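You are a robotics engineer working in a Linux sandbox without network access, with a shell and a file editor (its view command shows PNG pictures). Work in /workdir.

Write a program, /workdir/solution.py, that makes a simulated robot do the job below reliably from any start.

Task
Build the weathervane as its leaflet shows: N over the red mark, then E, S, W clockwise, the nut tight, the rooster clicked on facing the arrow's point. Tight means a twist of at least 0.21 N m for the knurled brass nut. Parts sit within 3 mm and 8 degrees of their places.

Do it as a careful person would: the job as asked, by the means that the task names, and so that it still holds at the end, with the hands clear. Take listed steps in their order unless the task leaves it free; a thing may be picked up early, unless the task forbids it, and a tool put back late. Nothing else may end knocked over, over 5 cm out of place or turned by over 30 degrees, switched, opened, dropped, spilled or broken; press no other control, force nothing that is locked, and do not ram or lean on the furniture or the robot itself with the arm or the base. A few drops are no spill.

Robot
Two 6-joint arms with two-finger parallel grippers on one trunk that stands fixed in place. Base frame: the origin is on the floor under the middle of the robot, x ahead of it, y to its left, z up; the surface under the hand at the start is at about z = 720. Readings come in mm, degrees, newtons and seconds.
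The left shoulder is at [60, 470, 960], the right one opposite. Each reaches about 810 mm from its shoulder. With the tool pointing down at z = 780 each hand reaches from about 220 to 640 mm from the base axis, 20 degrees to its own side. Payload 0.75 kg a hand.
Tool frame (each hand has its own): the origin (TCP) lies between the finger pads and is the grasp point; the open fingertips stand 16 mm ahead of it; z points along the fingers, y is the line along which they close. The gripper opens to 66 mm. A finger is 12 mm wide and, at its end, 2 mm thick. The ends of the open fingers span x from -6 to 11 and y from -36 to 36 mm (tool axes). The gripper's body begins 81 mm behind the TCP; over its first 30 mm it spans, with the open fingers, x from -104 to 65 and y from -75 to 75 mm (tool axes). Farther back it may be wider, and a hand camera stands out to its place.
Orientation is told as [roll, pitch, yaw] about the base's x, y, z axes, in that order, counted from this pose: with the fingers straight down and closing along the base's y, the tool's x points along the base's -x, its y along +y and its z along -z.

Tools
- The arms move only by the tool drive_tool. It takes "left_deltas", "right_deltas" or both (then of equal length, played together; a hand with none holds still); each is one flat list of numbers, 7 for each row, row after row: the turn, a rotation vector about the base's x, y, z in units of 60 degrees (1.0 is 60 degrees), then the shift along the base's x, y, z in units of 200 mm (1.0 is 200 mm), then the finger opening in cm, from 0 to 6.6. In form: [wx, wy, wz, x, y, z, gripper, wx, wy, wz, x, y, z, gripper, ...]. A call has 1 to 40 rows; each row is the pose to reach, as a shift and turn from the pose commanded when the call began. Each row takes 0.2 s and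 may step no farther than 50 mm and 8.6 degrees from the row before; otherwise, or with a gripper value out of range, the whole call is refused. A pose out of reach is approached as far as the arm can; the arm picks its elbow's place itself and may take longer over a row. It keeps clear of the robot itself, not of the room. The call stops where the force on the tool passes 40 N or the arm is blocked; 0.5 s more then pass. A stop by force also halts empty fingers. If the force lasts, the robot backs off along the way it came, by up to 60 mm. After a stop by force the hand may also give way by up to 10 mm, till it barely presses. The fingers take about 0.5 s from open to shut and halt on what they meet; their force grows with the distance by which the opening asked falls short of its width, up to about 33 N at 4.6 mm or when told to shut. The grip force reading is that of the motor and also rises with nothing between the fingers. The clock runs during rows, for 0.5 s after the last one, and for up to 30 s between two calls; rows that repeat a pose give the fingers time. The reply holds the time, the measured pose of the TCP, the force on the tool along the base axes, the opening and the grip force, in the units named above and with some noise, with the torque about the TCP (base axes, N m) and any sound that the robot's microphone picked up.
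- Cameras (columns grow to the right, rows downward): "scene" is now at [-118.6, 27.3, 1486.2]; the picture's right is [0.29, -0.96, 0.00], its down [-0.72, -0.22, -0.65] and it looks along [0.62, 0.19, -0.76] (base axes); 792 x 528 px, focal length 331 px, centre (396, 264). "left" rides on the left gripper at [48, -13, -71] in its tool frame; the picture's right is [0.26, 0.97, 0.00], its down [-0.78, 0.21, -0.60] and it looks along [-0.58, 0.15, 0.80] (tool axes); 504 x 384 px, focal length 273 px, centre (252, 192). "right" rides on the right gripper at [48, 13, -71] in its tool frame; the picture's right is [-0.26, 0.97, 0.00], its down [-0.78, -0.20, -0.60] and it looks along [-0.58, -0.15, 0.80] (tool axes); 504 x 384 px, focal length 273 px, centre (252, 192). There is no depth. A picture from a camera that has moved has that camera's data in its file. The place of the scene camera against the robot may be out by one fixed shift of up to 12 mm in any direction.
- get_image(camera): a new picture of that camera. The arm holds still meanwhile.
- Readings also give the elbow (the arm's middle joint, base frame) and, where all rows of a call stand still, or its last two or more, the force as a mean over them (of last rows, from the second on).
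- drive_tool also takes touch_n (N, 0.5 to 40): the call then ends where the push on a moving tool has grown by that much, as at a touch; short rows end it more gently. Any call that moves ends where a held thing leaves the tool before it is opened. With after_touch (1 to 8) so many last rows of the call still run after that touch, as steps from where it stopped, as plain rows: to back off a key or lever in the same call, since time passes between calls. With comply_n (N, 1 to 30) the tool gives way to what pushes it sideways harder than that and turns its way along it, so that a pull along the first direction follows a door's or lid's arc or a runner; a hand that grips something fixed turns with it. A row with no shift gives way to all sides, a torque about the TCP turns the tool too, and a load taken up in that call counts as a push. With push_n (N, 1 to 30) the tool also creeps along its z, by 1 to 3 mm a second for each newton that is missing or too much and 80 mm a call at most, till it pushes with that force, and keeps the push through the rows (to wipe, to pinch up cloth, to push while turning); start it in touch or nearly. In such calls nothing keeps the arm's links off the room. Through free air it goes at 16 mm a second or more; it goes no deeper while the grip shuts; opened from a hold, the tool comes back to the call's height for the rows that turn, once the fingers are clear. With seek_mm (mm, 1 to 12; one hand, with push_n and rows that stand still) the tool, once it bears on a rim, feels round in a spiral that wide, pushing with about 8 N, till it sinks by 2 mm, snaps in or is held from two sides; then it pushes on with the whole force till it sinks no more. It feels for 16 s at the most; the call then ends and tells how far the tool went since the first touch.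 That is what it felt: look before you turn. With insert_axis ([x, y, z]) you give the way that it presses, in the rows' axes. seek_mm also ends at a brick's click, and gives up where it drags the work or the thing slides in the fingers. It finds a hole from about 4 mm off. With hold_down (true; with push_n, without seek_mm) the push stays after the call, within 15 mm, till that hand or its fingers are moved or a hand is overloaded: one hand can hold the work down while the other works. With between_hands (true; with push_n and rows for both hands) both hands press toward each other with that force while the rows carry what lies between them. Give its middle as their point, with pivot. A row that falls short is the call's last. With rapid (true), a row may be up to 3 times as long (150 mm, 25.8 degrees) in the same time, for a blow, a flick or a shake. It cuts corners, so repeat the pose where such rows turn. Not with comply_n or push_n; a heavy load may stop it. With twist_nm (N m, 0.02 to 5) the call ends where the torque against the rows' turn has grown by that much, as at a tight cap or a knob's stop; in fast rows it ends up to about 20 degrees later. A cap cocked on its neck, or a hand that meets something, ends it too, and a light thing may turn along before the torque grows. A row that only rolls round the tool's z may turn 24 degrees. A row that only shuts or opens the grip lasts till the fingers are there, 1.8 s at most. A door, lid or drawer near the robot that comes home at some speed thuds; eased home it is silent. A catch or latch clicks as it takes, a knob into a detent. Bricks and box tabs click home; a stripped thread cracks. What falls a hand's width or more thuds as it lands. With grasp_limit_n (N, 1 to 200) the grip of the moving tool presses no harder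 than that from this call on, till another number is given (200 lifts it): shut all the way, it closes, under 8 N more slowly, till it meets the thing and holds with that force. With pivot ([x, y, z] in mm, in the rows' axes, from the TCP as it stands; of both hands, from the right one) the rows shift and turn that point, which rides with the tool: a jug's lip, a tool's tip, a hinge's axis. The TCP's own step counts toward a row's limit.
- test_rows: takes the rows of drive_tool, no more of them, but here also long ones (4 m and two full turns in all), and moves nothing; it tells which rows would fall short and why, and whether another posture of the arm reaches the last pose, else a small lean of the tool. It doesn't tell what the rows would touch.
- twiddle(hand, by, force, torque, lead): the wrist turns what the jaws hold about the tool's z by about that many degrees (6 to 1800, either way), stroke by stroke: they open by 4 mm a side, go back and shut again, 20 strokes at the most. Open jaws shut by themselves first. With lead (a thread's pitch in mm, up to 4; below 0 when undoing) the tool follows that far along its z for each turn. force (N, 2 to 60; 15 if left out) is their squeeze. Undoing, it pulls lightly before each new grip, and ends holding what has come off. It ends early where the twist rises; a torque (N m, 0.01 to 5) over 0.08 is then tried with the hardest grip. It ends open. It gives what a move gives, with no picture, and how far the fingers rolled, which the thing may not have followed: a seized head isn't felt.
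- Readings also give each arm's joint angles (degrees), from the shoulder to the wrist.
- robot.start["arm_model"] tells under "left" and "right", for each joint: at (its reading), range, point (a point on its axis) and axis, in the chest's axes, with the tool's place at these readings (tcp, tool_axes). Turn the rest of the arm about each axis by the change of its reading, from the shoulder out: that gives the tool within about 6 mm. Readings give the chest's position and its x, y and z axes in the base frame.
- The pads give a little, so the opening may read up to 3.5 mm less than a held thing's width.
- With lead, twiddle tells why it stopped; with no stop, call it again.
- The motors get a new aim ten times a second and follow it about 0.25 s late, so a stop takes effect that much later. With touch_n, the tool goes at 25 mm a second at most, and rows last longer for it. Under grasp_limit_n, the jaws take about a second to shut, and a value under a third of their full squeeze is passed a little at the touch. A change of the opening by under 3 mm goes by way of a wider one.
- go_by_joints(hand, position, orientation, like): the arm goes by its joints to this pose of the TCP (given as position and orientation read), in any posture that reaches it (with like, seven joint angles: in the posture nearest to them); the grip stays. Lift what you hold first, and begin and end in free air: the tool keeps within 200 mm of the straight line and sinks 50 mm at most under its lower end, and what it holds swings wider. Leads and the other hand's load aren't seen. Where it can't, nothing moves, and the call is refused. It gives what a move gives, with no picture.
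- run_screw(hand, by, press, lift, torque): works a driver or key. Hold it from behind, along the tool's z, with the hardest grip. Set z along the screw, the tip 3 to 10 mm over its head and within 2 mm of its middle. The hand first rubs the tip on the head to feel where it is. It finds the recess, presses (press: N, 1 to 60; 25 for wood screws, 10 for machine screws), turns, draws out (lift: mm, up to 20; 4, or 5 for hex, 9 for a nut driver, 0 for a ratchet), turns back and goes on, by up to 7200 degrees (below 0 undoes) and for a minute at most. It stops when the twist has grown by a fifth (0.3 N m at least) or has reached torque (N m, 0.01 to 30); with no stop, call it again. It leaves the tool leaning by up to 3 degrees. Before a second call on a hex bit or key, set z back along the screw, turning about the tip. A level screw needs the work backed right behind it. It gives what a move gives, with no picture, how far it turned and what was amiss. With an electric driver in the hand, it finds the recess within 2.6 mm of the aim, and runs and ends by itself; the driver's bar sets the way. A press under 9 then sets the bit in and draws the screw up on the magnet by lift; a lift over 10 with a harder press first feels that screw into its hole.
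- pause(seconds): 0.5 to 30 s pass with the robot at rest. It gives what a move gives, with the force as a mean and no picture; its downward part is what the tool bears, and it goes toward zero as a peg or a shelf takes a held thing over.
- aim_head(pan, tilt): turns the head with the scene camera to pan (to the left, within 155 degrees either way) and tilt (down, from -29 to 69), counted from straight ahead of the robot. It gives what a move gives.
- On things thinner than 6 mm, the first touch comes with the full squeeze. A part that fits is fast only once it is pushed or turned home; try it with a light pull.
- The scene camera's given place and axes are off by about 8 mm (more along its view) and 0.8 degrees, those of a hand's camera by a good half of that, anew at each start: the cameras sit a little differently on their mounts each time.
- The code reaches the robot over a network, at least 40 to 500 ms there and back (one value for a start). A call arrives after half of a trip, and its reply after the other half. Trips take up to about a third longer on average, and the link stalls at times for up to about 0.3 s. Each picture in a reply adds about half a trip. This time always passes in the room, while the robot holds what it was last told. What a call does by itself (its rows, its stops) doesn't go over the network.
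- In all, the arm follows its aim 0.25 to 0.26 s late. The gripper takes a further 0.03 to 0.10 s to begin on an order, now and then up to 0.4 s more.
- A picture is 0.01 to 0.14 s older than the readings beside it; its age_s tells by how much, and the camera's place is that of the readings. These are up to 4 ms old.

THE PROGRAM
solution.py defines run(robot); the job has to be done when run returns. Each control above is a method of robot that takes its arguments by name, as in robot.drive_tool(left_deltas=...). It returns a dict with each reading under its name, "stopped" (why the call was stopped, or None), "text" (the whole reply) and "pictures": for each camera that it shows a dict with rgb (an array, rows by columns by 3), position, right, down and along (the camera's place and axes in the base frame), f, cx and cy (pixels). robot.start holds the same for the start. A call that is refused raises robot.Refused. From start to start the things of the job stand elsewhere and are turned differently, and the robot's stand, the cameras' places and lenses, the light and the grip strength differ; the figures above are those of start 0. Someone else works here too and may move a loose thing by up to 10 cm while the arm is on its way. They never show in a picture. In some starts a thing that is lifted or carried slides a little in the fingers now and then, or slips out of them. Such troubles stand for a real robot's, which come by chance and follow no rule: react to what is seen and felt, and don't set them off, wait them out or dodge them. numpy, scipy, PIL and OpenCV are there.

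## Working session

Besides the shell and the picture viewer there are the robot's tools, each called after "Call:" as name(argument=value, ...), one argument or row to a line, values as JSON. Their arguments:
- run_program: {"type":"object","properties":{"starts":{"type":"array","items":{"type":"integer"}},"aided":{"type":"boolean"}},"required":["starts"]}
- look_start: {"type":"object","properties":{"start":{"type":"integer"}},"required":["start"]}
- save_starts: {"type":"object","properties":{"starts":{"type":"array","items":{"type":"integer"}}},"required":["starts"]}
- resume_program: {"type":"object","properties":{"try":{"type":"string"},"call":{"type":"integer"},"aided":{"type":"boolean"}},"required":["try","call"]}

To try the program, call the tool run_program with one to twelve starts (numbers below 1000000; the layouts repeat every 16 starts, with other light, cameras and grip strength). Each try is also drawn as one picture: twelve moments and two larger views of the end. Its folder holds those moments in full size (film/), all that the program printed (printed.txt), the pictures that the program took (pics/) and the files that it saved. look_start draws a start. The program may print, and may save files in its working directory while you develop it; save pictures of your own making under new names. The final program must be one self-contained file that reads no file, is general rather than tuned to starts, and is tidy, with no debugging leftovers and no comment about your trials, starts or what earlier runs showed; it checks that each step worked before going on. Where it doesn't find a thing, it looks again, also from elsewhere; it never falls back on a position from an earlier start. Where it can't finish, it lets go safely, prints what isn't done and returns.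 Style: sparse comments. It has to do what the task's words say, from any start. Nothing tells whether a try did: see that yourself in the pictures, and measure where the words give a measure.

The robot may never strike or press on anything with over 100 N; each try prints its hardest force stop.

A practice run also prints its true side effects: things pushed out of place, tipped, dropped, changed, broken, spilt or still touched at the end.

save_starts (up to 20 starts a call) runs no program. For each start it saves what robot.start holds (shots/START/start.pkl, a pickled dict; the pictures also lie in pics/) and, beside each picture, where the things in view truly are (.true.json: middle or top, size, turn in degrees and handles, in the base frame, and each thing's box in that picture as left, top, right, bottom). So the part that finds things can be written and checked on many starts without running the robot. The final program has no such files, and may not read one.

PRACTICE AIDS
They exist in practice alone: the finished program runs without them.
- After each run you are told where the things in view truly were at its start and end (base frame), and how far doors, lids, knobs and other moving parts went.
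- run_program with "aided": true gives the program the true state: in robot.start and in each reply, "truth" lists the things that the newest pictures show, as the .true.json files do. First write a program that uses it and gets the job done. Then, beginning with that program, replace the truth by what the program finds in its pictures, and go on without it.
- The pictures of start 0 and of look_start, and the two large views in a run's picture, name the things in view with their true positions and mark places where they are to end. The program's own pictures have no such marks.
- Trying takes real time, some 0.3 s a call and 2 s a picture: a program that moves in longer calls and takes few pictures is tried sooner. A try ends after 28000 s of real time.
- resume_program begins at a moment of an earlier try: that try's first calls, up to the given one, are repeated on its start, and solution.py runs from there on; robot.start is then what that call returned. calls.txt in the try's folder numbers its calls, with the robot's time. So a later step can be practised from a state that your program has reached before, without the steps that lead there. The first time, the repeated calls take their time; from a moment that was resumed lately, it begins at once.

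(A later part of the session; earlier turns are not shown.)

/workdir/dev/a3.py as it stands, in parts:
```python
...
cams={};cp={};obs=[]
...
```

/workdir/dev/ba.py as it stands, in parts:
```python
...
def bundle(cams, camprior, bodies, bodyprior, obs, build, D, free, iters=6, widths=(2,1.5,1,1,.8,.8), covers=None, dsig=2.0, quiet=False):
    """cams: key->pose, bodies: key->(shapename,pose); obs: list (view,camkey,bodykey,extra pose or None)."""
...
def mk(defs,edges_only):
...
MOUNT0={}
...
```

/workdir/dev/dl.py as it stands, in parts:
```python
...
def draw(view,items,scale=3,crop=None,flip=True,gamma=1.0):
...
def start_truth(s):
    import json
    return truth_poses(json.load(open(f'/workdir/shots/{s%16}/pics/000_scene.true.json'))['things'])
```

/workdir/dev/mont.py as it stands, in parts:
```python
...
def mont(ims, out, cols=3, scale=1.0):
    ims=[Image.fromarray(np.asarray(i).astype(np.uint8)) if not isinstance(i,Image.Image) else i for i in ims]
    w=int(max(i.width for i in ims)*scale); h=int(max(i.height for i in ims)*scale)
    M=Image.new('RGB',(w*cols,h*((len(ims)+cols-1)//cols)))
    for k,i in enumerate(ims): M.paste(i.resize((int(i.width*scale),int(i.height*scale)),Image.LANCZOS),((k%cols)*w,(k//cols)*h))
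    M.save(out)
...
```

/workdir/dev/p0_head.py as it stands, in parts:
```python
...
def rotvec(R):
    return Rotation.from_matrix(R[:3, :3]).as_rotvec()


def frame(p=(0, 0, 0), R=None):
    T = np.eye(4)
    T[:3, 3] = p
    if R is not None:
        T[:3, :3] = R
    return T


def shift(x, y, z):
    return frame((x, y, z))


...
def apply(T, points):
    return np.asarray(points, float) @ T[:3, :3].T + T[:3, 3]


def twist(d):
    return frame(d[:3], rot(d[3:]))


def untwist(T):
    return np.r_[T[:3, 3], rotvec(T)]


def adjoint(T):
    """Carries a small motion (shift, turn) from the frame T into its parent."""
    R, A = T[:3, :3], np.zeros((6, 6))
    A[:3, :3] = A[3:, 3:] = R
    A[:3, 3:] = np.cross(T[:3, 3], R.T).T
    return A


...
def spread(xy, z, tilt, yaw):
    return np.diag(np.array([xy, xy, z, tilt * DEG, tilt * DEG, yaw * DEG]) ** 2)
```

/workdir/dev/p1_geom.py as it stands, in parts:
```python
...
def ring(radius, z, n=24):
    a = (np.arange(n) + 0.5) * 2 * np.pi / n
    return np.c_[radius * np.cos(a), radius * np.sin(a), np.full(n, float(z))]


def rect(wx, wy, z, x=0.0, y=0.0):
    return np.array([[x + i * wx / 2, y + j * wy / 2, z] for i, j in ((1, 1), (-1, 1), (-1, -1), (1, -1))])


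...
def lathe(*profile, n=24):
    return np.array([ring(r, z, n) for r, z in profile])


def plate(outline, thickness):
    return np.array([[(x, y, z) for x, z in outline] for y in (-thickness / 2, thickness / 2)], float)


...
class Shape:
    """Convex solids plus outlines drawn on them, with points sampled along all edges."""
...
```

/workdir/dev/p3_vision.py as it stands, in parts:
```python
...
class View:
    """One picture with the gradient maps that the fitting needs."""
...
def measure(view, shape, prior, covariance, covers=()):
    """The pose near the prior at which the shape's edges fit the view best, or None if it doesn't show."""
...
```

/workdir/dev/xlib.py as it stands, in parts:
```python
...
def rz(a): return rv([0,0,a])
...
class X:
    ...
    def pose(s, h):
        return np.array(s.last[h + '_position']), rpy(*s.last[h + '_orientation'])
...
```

View /workdir/pics/a.png

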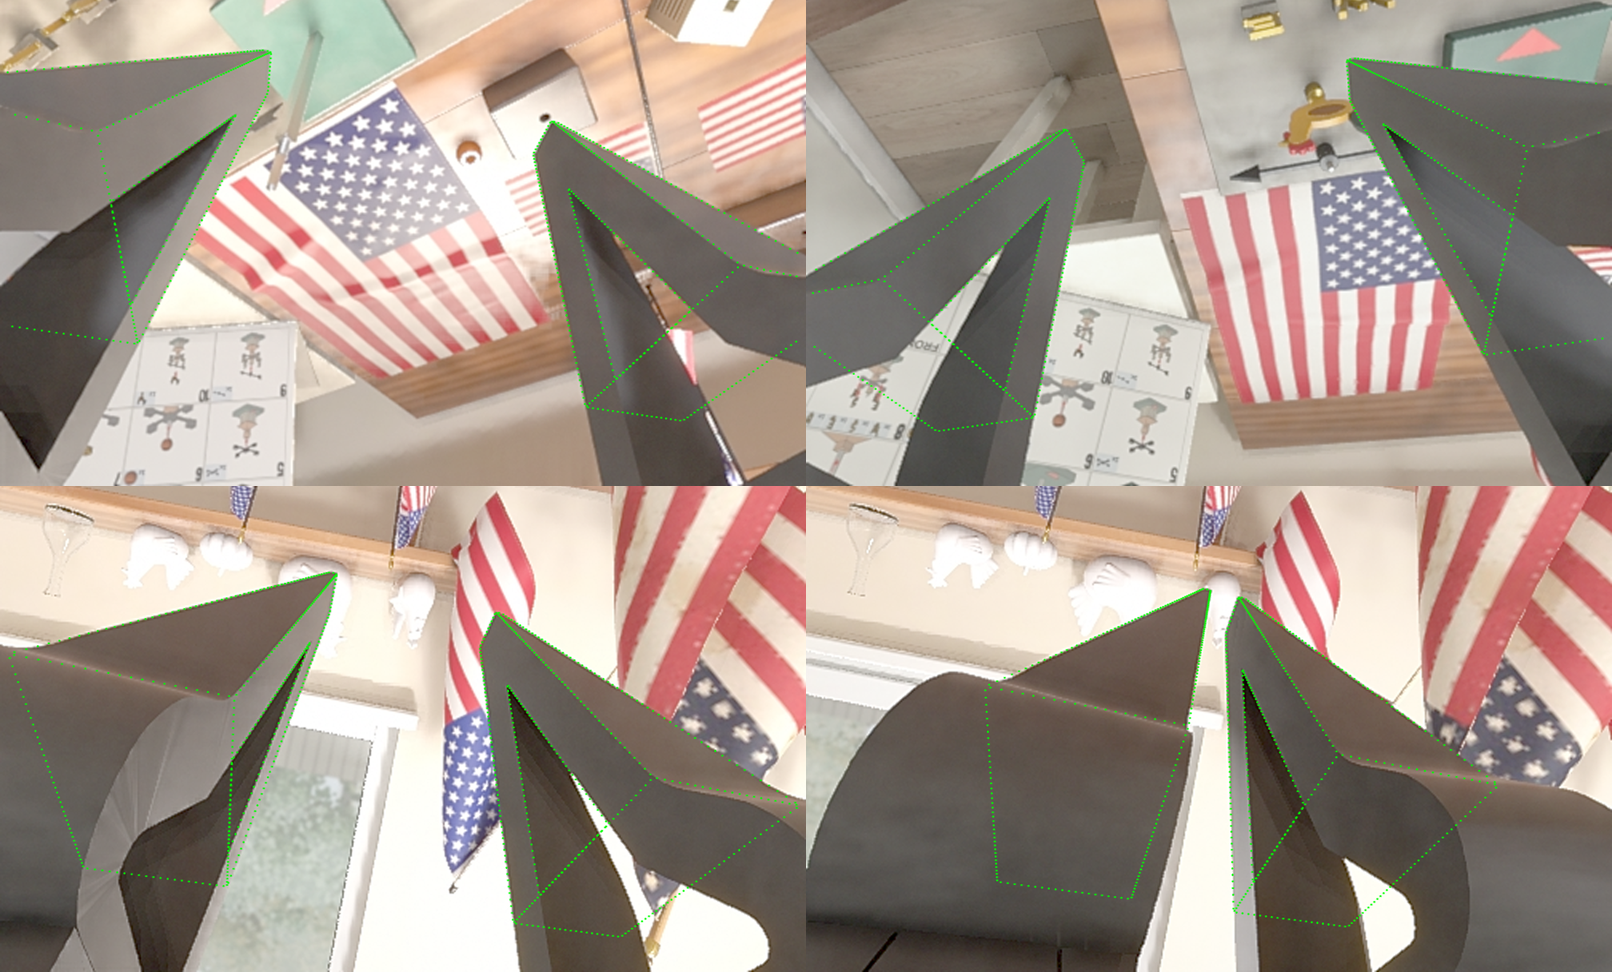

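```bash
cd /workdir/dev; cat >> a3.py <<'EOF'
for k in range(6):
    m=np.mean([rotvec(cams[c]@inv(MOUNT0[c[1]]))[1] for c in cams]); mx=np.mean([cams[c][0,3]-48.05 for c in cams])
    G=shift(-mx,0,0)@frame(R=rot((0,-m,0)))
    for c in cams: cams[c]=G@cams[c]
    for f,z in (('xn',16),('xf',16),('kn',-38),('kf',-38),('wn',-38),('wf',-38),('ax',-2)): D[f]=apply(G,(D[f],0,z))[0]
    bundle(cams,cp,bodies,bp,obs+obs[64:]*2,build,D,list(D),iters=2,widths=(.8,),quiet=k<5)
X=np.array([np.r_[cams[c][:3,3]-MOUNT0[c[1]][:3,3],rotvec(cams[c]@inv(MOUNT0[c[1]]))/DEG] for c in cams]); print(X.mean(0),X.std(0))
pickle.dump(cams,open('mounts.pkl','wb'))
EOF
python3 a3.py | tail -3
cat > dims.py <<'EOF'
from ba import *
D=dict(bw=115,bh=18,bc=1.0,rs=8,rz=167,tr=3,tz=182,pr=2.5,pz=202,mw=19,m0=-30,m1=-50,bt=9,
 ch=9,rh=2,rc=22,rk=22,oh=9, lr=18,lh=7,sr=13.5,sh=7,nr=14,nh=3.3,
 xh=22,xo=9,xa=6,x0=5,x1=11,ew=13,el=22,sw=6,sl=15,sc=66,ez0=0,ez1=16,hw=28,hd=13,hx0=130,hx1=200,hy0=-97,hy1=-35,
 ar=9,ah=24,apr=2.5,apz=32,aw=4,az0=14,az1=19,ax0=-70,ax1=70,hx=66,hb=10,hw2=4,tx0=-94,tx1=-88,tx2=-70,tx3=-62,th=10,tw=3)
def ball(r,h,hole):
    a=np.linspace(-1,1,7)*np.arcsin(h/2/r)
    return ([lathe(*zip(r*np.cos(a),h/2+r*np.sin(a)))],[(ring(hole,h),UP)])
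def build(D,eo=False):
    g=type('G',(),D); o={}
    o['base']=([[rect(g.bw,g.bw,0),rect(g.bw,g.bw,g.bh-g.bc),rect(g.bw-2*g.bc,g.bw-2*g.bc,g.bh)],box(g.rs,g.rs,g.bh,g.rz),lathe((g.tr,g.rz),(g.tr,g.tz),n=12),lathe((g.pr,g.tz),(g.pr,g.pz),(.8,205),n=12)],
       [(np.array([(-g.mw,g.m0,g.bh),(g.mw,g.m0,g.bh),(0,g.m1,g.bh)]),UP)],2.5)
    o['board']=([box(540,280,0,g.bt)]+[box(g.hw,g.hd,g.bt,21,x,y) for x in (g.hx0,g.hx1) for y in (g.hy0,g.hy1)],[],4)
    o['cupola']=([box(56,56,0,52)],[(rect(g.ch,g.ch,52),UP)])
    o['roof']=([[rect(72,72,0),rect(72,72,g.rh),rect(g.rc,g.rc,g.rk)],box(g.rc,g.rc,g.rk,34)],[(rect(g.oh,g.oh,34),UP)])
    o['large']=ball(g.lr,28,g.lh); o['small']=ball(g.sr,20,g.sh)
    o['nut']=([lathe((g.nr,0),(g.nr,14),n=12)],[(ring(g.nh,14,12),UP)])
    S=[box(g.xh,g.xh,0,16)];M=[(rect(g.xo,g.xo,16),UP)]
    for k in range(4):
        a,b=g.xh/2,77-g.el
        S+=[apply(rz(90*k),box(b-a,g.xa,g.x0,g.x1,(a+b)/2)),apply(rz(90*k),box(g.el,g.ew,g.ez0,g.ez1,77-g.el/2))]; M+=[(apply(rz(90*k),rect(g.sl,g.sw,g.ez1,g.sc)),UP)]
    o['cross']=(S,M)
    z=(g.az0+g.az1)/2
    o['arrow']=([lathe((g.ar,0),(g.ar,g.ah)),lathe((g.apr,g.ah),(g.apr,g.apz),(1,34),n=12),box(g.ax1-g.ax0,g.aw,g.az0,g.az1,(g.ax0+g.ax1)/2),
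        plate([(g.hx,z-g.hb),(94,z),(g.hx,z+g.hb)],g.hw2),plate([(g.tx0,z+g.th),(g.tx1,z),(g.tx3,z),(g.tx2,z+g.th)],g.tw),plate([(g.tx0,z-g.th),(g.tx1,z),(g.tx3,z),(g.tx2,z-g.th)],g.tw)],[])
    return mk(o,eo)
FINGER={s:Shape([[[(a,s*y,z),(b,s*y,z),(b,s*t,z),(a,s*t,z)] for a,b,y,t,z in R] for R in ([(6.5,-3.5,.2,1.7,16),(18.6,-21,5.4,25.6,-38)],[(18.6,-21,5.4,25.6,-38),(27,-29,6.5,32,-52),(27,-29,8,36,-85)])],[],4) for s in (-1,1)}
def fingers(mount,opening=66,margin=1.0): return [(FINGER[s],inv(mount)@shift(0,s*opening/2,0),margin) for s in (-1,1)]
EOF
cat > a4.py <<'EOF'
from dims import *
import time
mounts=pickle.load(open('mounts.pkl','rb'))
S=build(D); ims=[]
L=pickle.load(open('../runs/005_start0/log.pkl','rb')); T=start_truth(0)
allS=Shape(sum([[apply(T[k],s) for s in S[k].solids] for k in ('base','board','cupola','cross','roof')],[]),[],3)
for i in (0,5,11,35,41,50):
    c=L[i][1]; v=View(L[i][2]['pictures'][c]); cov=fingers(mounts[0,c]); t=time.time()
    A=adjoint(v.told); f=measure(v,allS,inv(v.told),A@spread(8,8,3,3)@A.T,cov); print(f.score,untwist(inv(v.told)@inv(f.pose))*[1,1,1,57,57,57],time.time()-t)
    ims.append(draw(v,[(S[k],f.pose@T[k],cov) for k in S if k in T],2))
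mont(ims,'../pics/a.png',3,0.66)
EOF
python3 a4.py
```

```text
{-1: 0.54, 1: 0.58}
xn=6.95(0.44), xf=-3.07(0.44), t0=1.69(0.05), kn=17.91(0.43), kf=-21.94(0.44), kt=25.71(0.03), ax=0.77(0.44), az=-1.96(0.07), wn=8.22(0.43), wf=-11.91(0.44), yo=0.16(0.01), yk=5.44(0.02)
[-0.04  0.12 -1.77  0.08 -0.25 -0.02] [2.69 2.8  3.07 0.3  0.23 0.41]
0.4241367920055414 [17.96 10.4  -3.9   3.11 -0.32 -6.46] 0.36234211921691895
0.5225416947882777 [11.79  5.67  4.18  3.17  2.82 -4.78] 0.36425185203552246
0.6922790617372442 [17.44  7.78 -5.97  4.78 -0.75 -4.74] 0.3554801940917969
0.6222284472601461 [ 3.83  0.38 -7.03 -0.18 -0.76  1.12] 0.2836451530456543
0.6124261764748002 [ 6.86 -2.24 -8.66 -0.13 -0.49  1.48] 0.28029632568359375
0.6613447408739181 [ 5.28  3.63 -7.98  0.14 -0.53  0.92] 0.338289737701416
```

View /workdir/pics/a.png

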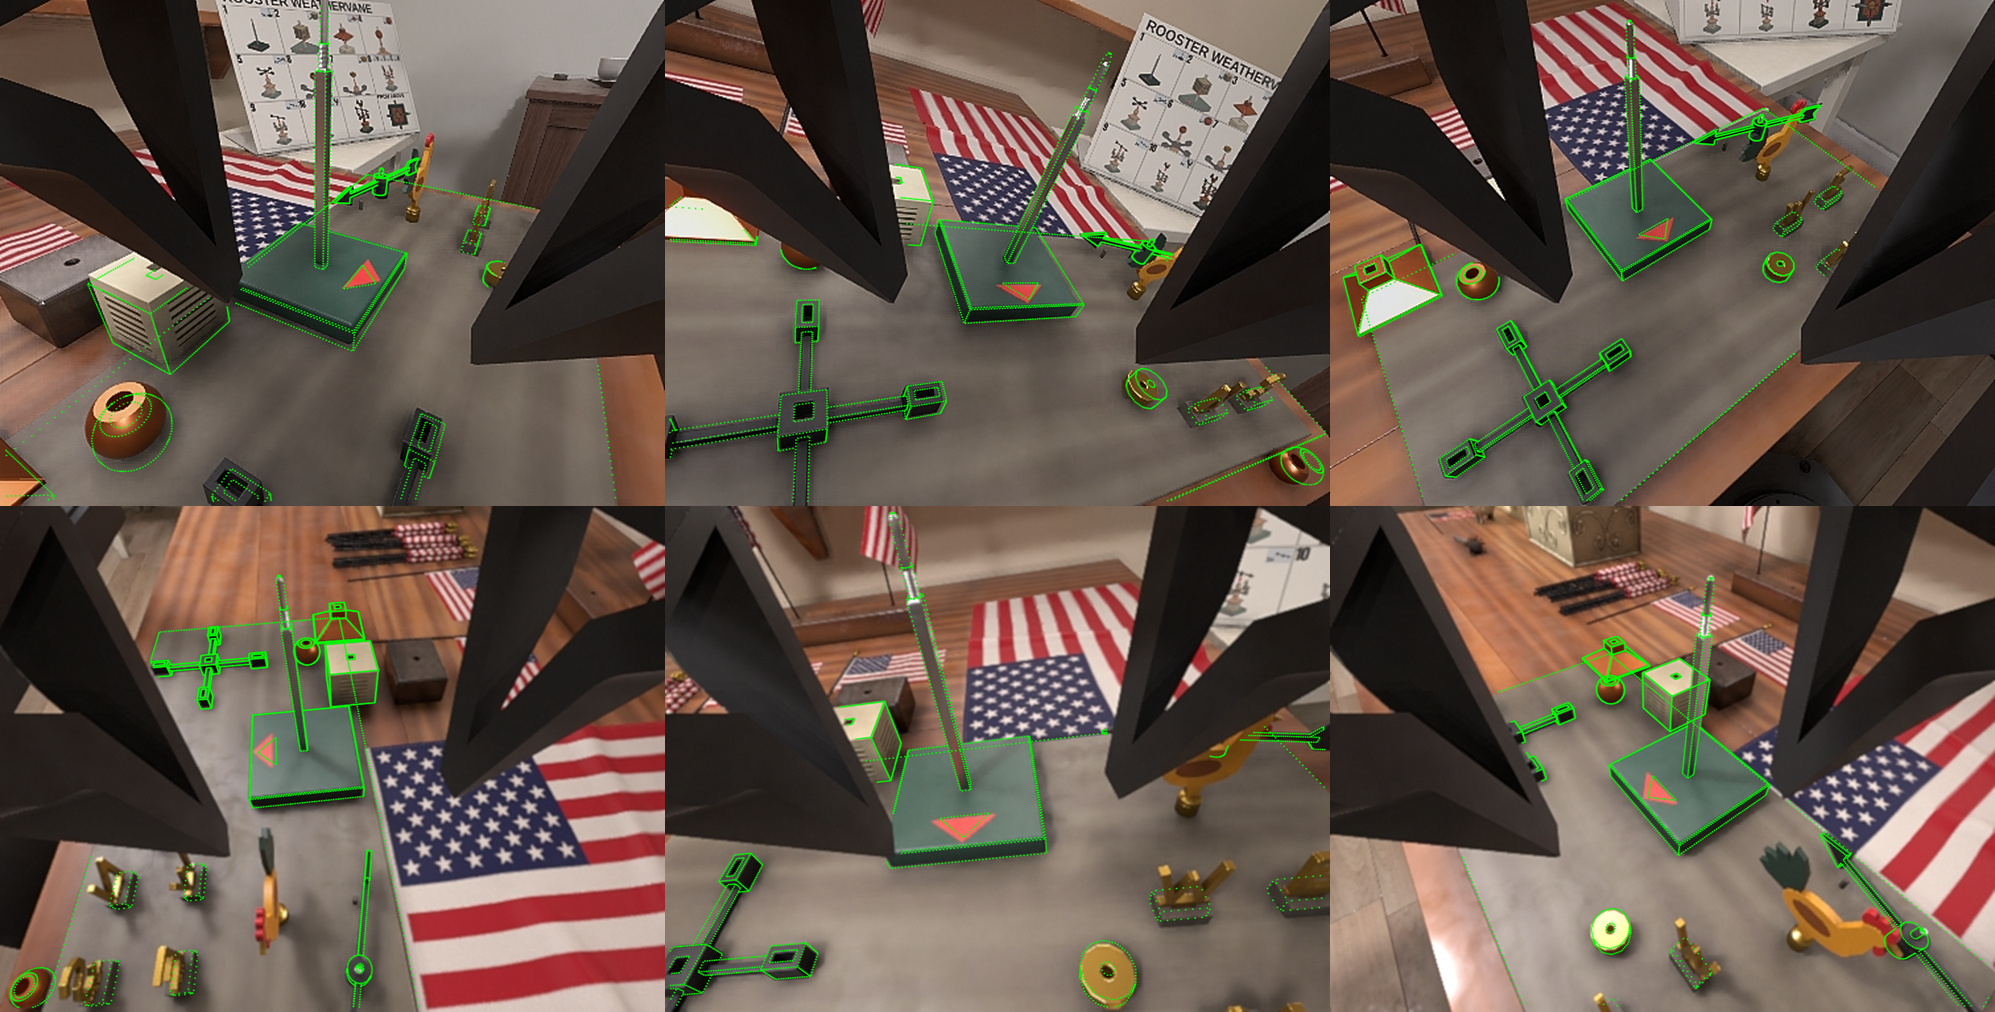

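```bash
cd /workdir/dev; cat > a4.py <<'EOF'
from dims import *
import time
mounts=pickle.load(open('mounts.pkl','rb'))
D.update(mw=21,m0=-27,m1=-52)
S=build(D); cams={};cp={};bodies={};bp={};obs=[];views={}
for st,run in ((0,'005_start0'),(7,'005_start7'),(8,'005_start8'),(1,'008_start1')):
    L=pickle.load(open(f'../runs/{run}/log.pkl','rb')); T=start_truth(st)
    T={k:v for k,v in T.items() if k in S}
    allS=Shape(sum([[apply(T[k],s) for s in S[k].solids] for k in T],[]),[],3)
    for k in T: bodies[st,k]=(k,T[k]); bp[st,k]=(T[k],spread(.4 if k!='arrow' else 2,.3,.1,.4))
    for h in ('left','right'):
        idx=[i for i in range(len(L)) if L[i][1]==h and L[i][0] not in ('grip','finger')]; cov=fingers(mounts[st,h])
        for i in idx: views[st,i]=View(L[i][2]['pictures'][h])
        def fit(i,c,C):
            v=views[st,i]; P=v.told@twist(c); A=adjoint(P); f=measure(v,allS,inv(P),A@C@A.T,cov); return f,untwist(inv(v.told)@inv(f.pose))
        R=[fit(i,np.zeros(6),spread(8,8,3,3)) for i in idx[::2]]; R.sort(key=lambda r:-r[0].score); c=np.median([r[1] for r in R[:5]],0)
        sc=[]
        for i in idx:
            f,e=fit(i,c,spread(4,4,1,1)); sc.append(f.score); cams[st,i]=inv(f.pose); cp[st,i]=(views[st,i].told@twist(c),spread(5,5,1.5,1.5))
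            if f.score>.35:
                for k in T: obs.append((views[st,i],(st,i),(st,k),None,h))
        print(st,h,c*[1,1,1,57,57,57],np.round(np.sort(sc)[:4],2),np.median(sc))
def covers(ob,S):
    st=ob[1][0]; return fingers(mounts[st,ob[4]])+[(S[b[1]],inv(cams[ob[1]])@bodies[b][1],0) for b in bodies if b[0]==st and b!=ob[2] and b[1] in('base','cupola','roof')]
bundle(cams,cp,bodies,bp,obs,build,D,list(D),iters=9,widths=(3,2,2,1.5,1.2,1,.8),covers=covers)
pickle.dump((cams,bodies,D),open('ba1.pkl','wb'))
S=build(D)
mont([draw(views[1,i],[(S[b[1]],inv(cams[1,i])@bodies[b][1]) for b in bodies if b[0]==1],3,crop=(130,60,390,320)) for i in (7,8,13,14,18,20,21,10)],'../pics/a.png',4,0.64)
EOF
time python3 a4.py
```

```text
Still running in the background as job /tmp/bash_jobs.1000/d32e4224c636 (pid 1662).
```

View /workdir/pics/a.png

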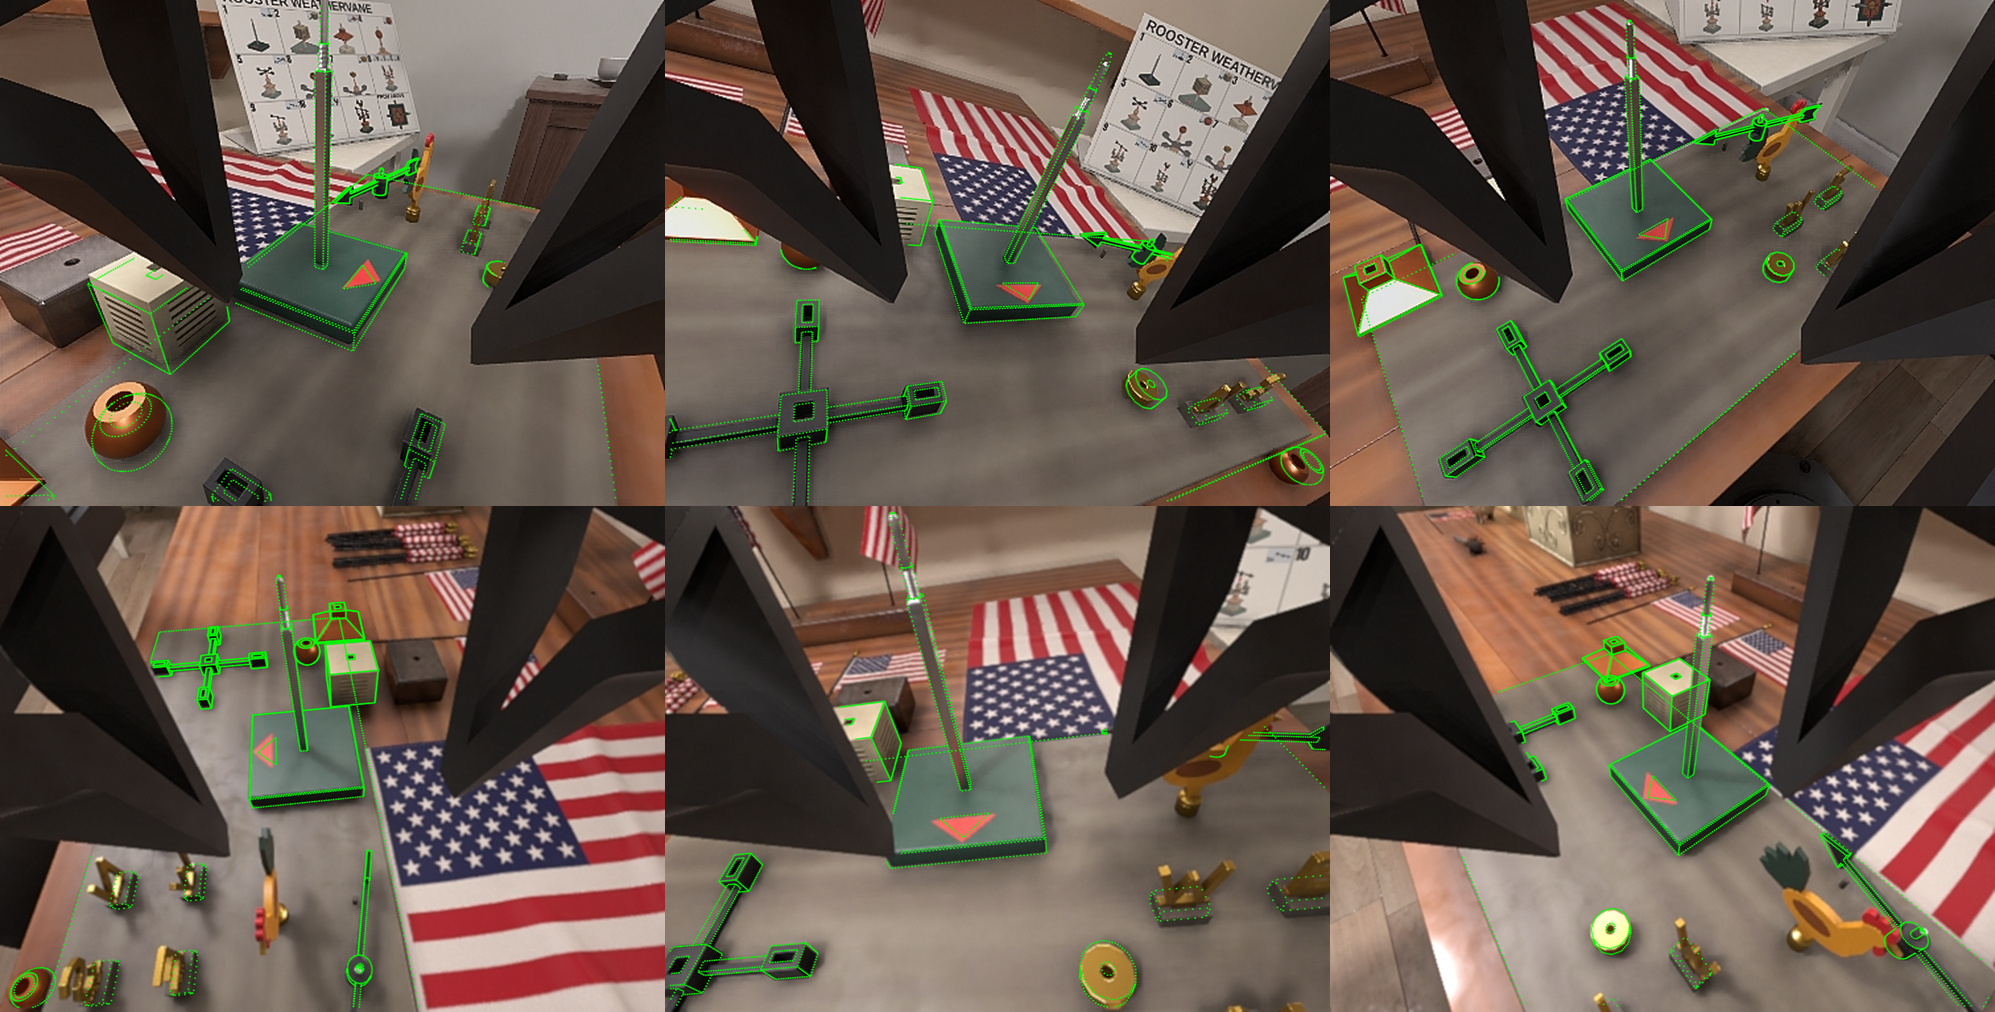

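```bash
cd /workdir/dev; cat /tmp/bash_jobs.1000/d32e4224c636/stdout
sed -i 's/f=measure(v,allS,inv(P),A@C@A.T,cov); return/f=measure(v,allS,inv(P),A@C@A.T,cov); v.maps={}; v.smooth=None; return/' a4.py; export OMP_NUM_THREADS=1; time timeout 560 python3 a4.py
```

```text
0 left [11.17 -1.45 -5.78  0.31 -1.33 -4.79] [0.17 0.18 0.22 0.45] 0.6748675836447342
0 right [ 6.57  0.29 -7.78 -0.05 -0.51  1.36] [0.58 0.58 0.58 0.59] 0.598831793917844
7 left [ 3.13  4.92 -3.7   0.24 -0.99  2.73] [0.59 0.59 0.62 0.62] 0.6842890767449534
7 right [ 5.54 -1.52 -8.5  -1.01  0.05  0.31] [0.53 0.55 0.55 0.56] 0.5935863265397836
8 left [  3.29   3.07 -11.94   0.72   0.06  -1.07] [0.58 0.59 0.59 0.6 ] 0.6503097261132142
8 right [ 3.38 -1.07 -5.02 -0.26 -1.24  0.47] [0.55 0.57 0.57 0.58] 0.6148017942633359
1 left [-1.23  0.14 -0.96  1.53  1.66  1.8 ] [0.55 0.58 0.63 0.64] 0.6370897170226149
1 right [-1.64 -1.64  1.06  0.16 -0.64  0.17] [0.43 0.44 0.47 0.49] 0.5842918347644409
{'base': 0.72, 'cupola': 0.78, 'roof': 0.66, 'large': 0.74, 'cross': 0.71, 'arrow': 0.6, 'nut': 0.57, 'board': 0.58, 'small': 0.68}
bw=114.01(0.02), bh=17.97(0.03), bc=0.06(0.01), rs=7.63(0.01), rz=164.67(0.05), tr=2.78(0.02), tz=181.61(0.09), pr=2.31(0.02), pz=203.07(0.16), mw=26.23(0.13), m0=-31.74(0.04), m1=-53.92(0.09), bt=9.07(0.03), ch=9.26(0.09), rh=2.90(0.06), rc=21.77(0.06), rk=21.21(0.08), oh=9.20(0.15), lr=17.91(0.02), lh=5.65(0.05), sr=13.28(0.02), sh=5.67(0.07), nr=13.53(0.02), nh=3.08(0.05), xh=23.54(0.03), xo=9.12(0.07), xa=5.64(0.02), x0=5.60(0.04), x1=5.95(0.05), ew=13.74(0.02), el=21.58(0.02), sw=5.82(0.05), sl=13.03(0.07), sc=66.26(0.04), ez0=0.88(0.05), ez1=15.76(0.04), hw=27.89(0.03), hd=15.76(0.03), hx0=130.21(0.04), hx1=200.75(0.04), hy0=-97.33(0.03), hy1=-35.20(0.03), ar=8.75(0.02), ah=22.74(0.11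), apr=2.66(0.04), apz=32.97(0.13), aw=6.18(0.03), az0=17.88(0.09), az1=18.32(0.09), ax0=-65.84(0.41), ax1=68.82(1.00), hx=64.57(0.06), hb=12.41(0.08), hw2=4.55(0.04), tx0=-95.92(0.26), tx1=-83.07(0.22), tx2=-69.01(0.19), tx3=-56.82(0.21), th=12.71(0.06), tw=0.35(0.09)
real	4m12.567s
user	4m1.256s
sys	0m8.618s
```

```bash
cd /workdir; ls -la . dev runs
```

```text
.:
total 36
drwxr-xr-x  7 agent agent 4096 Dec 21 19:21 .
drwxr-xr-x 22 root  root  4096 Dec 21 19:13 ..
drwxr-xr-x  2 agent agent 4096 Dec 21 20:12 dev
drwxr-xr-x  2 agent agent 4096 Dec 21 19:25 pics
drwxr-xr-x 11 agent agent 4096 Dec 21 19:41 runs
drwxr-xr-x 18 agent agent 4096 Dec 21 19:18 shots
-rw-r--r--  1 agent agent 7776 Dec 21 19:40 solution.py
drwxr-xr-x  3 agent agent 4096 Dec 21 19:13 start0

dev:
total 136
drwxr-xr-x 2 agent agent  4096 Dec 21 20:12 .
drwxr-xr-x 7 agent agent  4096 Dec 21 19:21 ..
-rw-r--r-- 1 agent agent   483 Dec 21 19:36 a1.py
-rw-r--r-- 1 agent agent  1427 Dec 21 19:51 a2.py
-rw-r--r-- 1 agent agent  2829 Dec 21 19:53 a3.py
-rw-r--r-- 1 agent agent  1959 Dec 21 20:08 a4.py
-rw-r--r-- 1 agent agent  3124 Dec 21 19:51 ba.py
-rw-r--r-- 1 agent agent 41483 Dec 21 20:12 ba1.pkl
-rw-r--r-- 1 agent agent  2342 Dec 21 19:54 dims.py
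-rw-r--r-- 1 agent agent  2491 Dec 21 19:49 dl.py
-rw-r--r-- 1 agent agent  2855 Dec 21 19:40 e1.py
-rw-r--r-- 1 agent agent   904 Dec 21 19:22 mont.py
-rw-r--r-- 1 agent agent  5445 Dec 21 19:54 mounts.pkl
-rw-r--r-- 1 agent agent  1560 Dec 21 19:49 p0_head.py
-rw-r--r-- 1 agent agent  5665 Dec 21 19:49 p1_geom.py
-rw-r--r-- 1 agent agent  8922 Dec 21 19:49 p3_vision.py
-rw-r--r-- 1 agent agent  1161 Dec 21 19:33 plot.py
-rw-r--r-- 1 agent agent  4921 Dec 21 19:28 xlib.py

runs:
total 44
drwxr-xr-x 11 agent agent 4096 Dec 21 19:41 .
drwxr-xr-x  7 agent agent 4096 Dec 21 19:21 ..
drwxr-xr-x  3 agent agent 4096 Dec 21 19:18 002_start1
drwxr-xr-x  4 agent agent 4096 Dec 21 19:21 003_start0
drwxr-xr-x  4 agent agent 4096 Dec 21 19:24 004_start0
drwxr-xr-x  4 agent agent 4096 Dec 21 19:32 005_start0
drwxr-xr-x  4 agent agent 4096 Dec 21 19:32 005_start7
drwxr-xr-x  4 agent agent 4096 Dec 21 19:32 005_start8
drwxr-xr-x  4 agent agent 4096 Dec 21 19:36 006_start0
drwxr-xr-x  4 agent agent 4096 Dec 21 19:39 007_start0
drwxr-xr-x  4 agent agent 4096 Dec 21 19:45 008_start1
```

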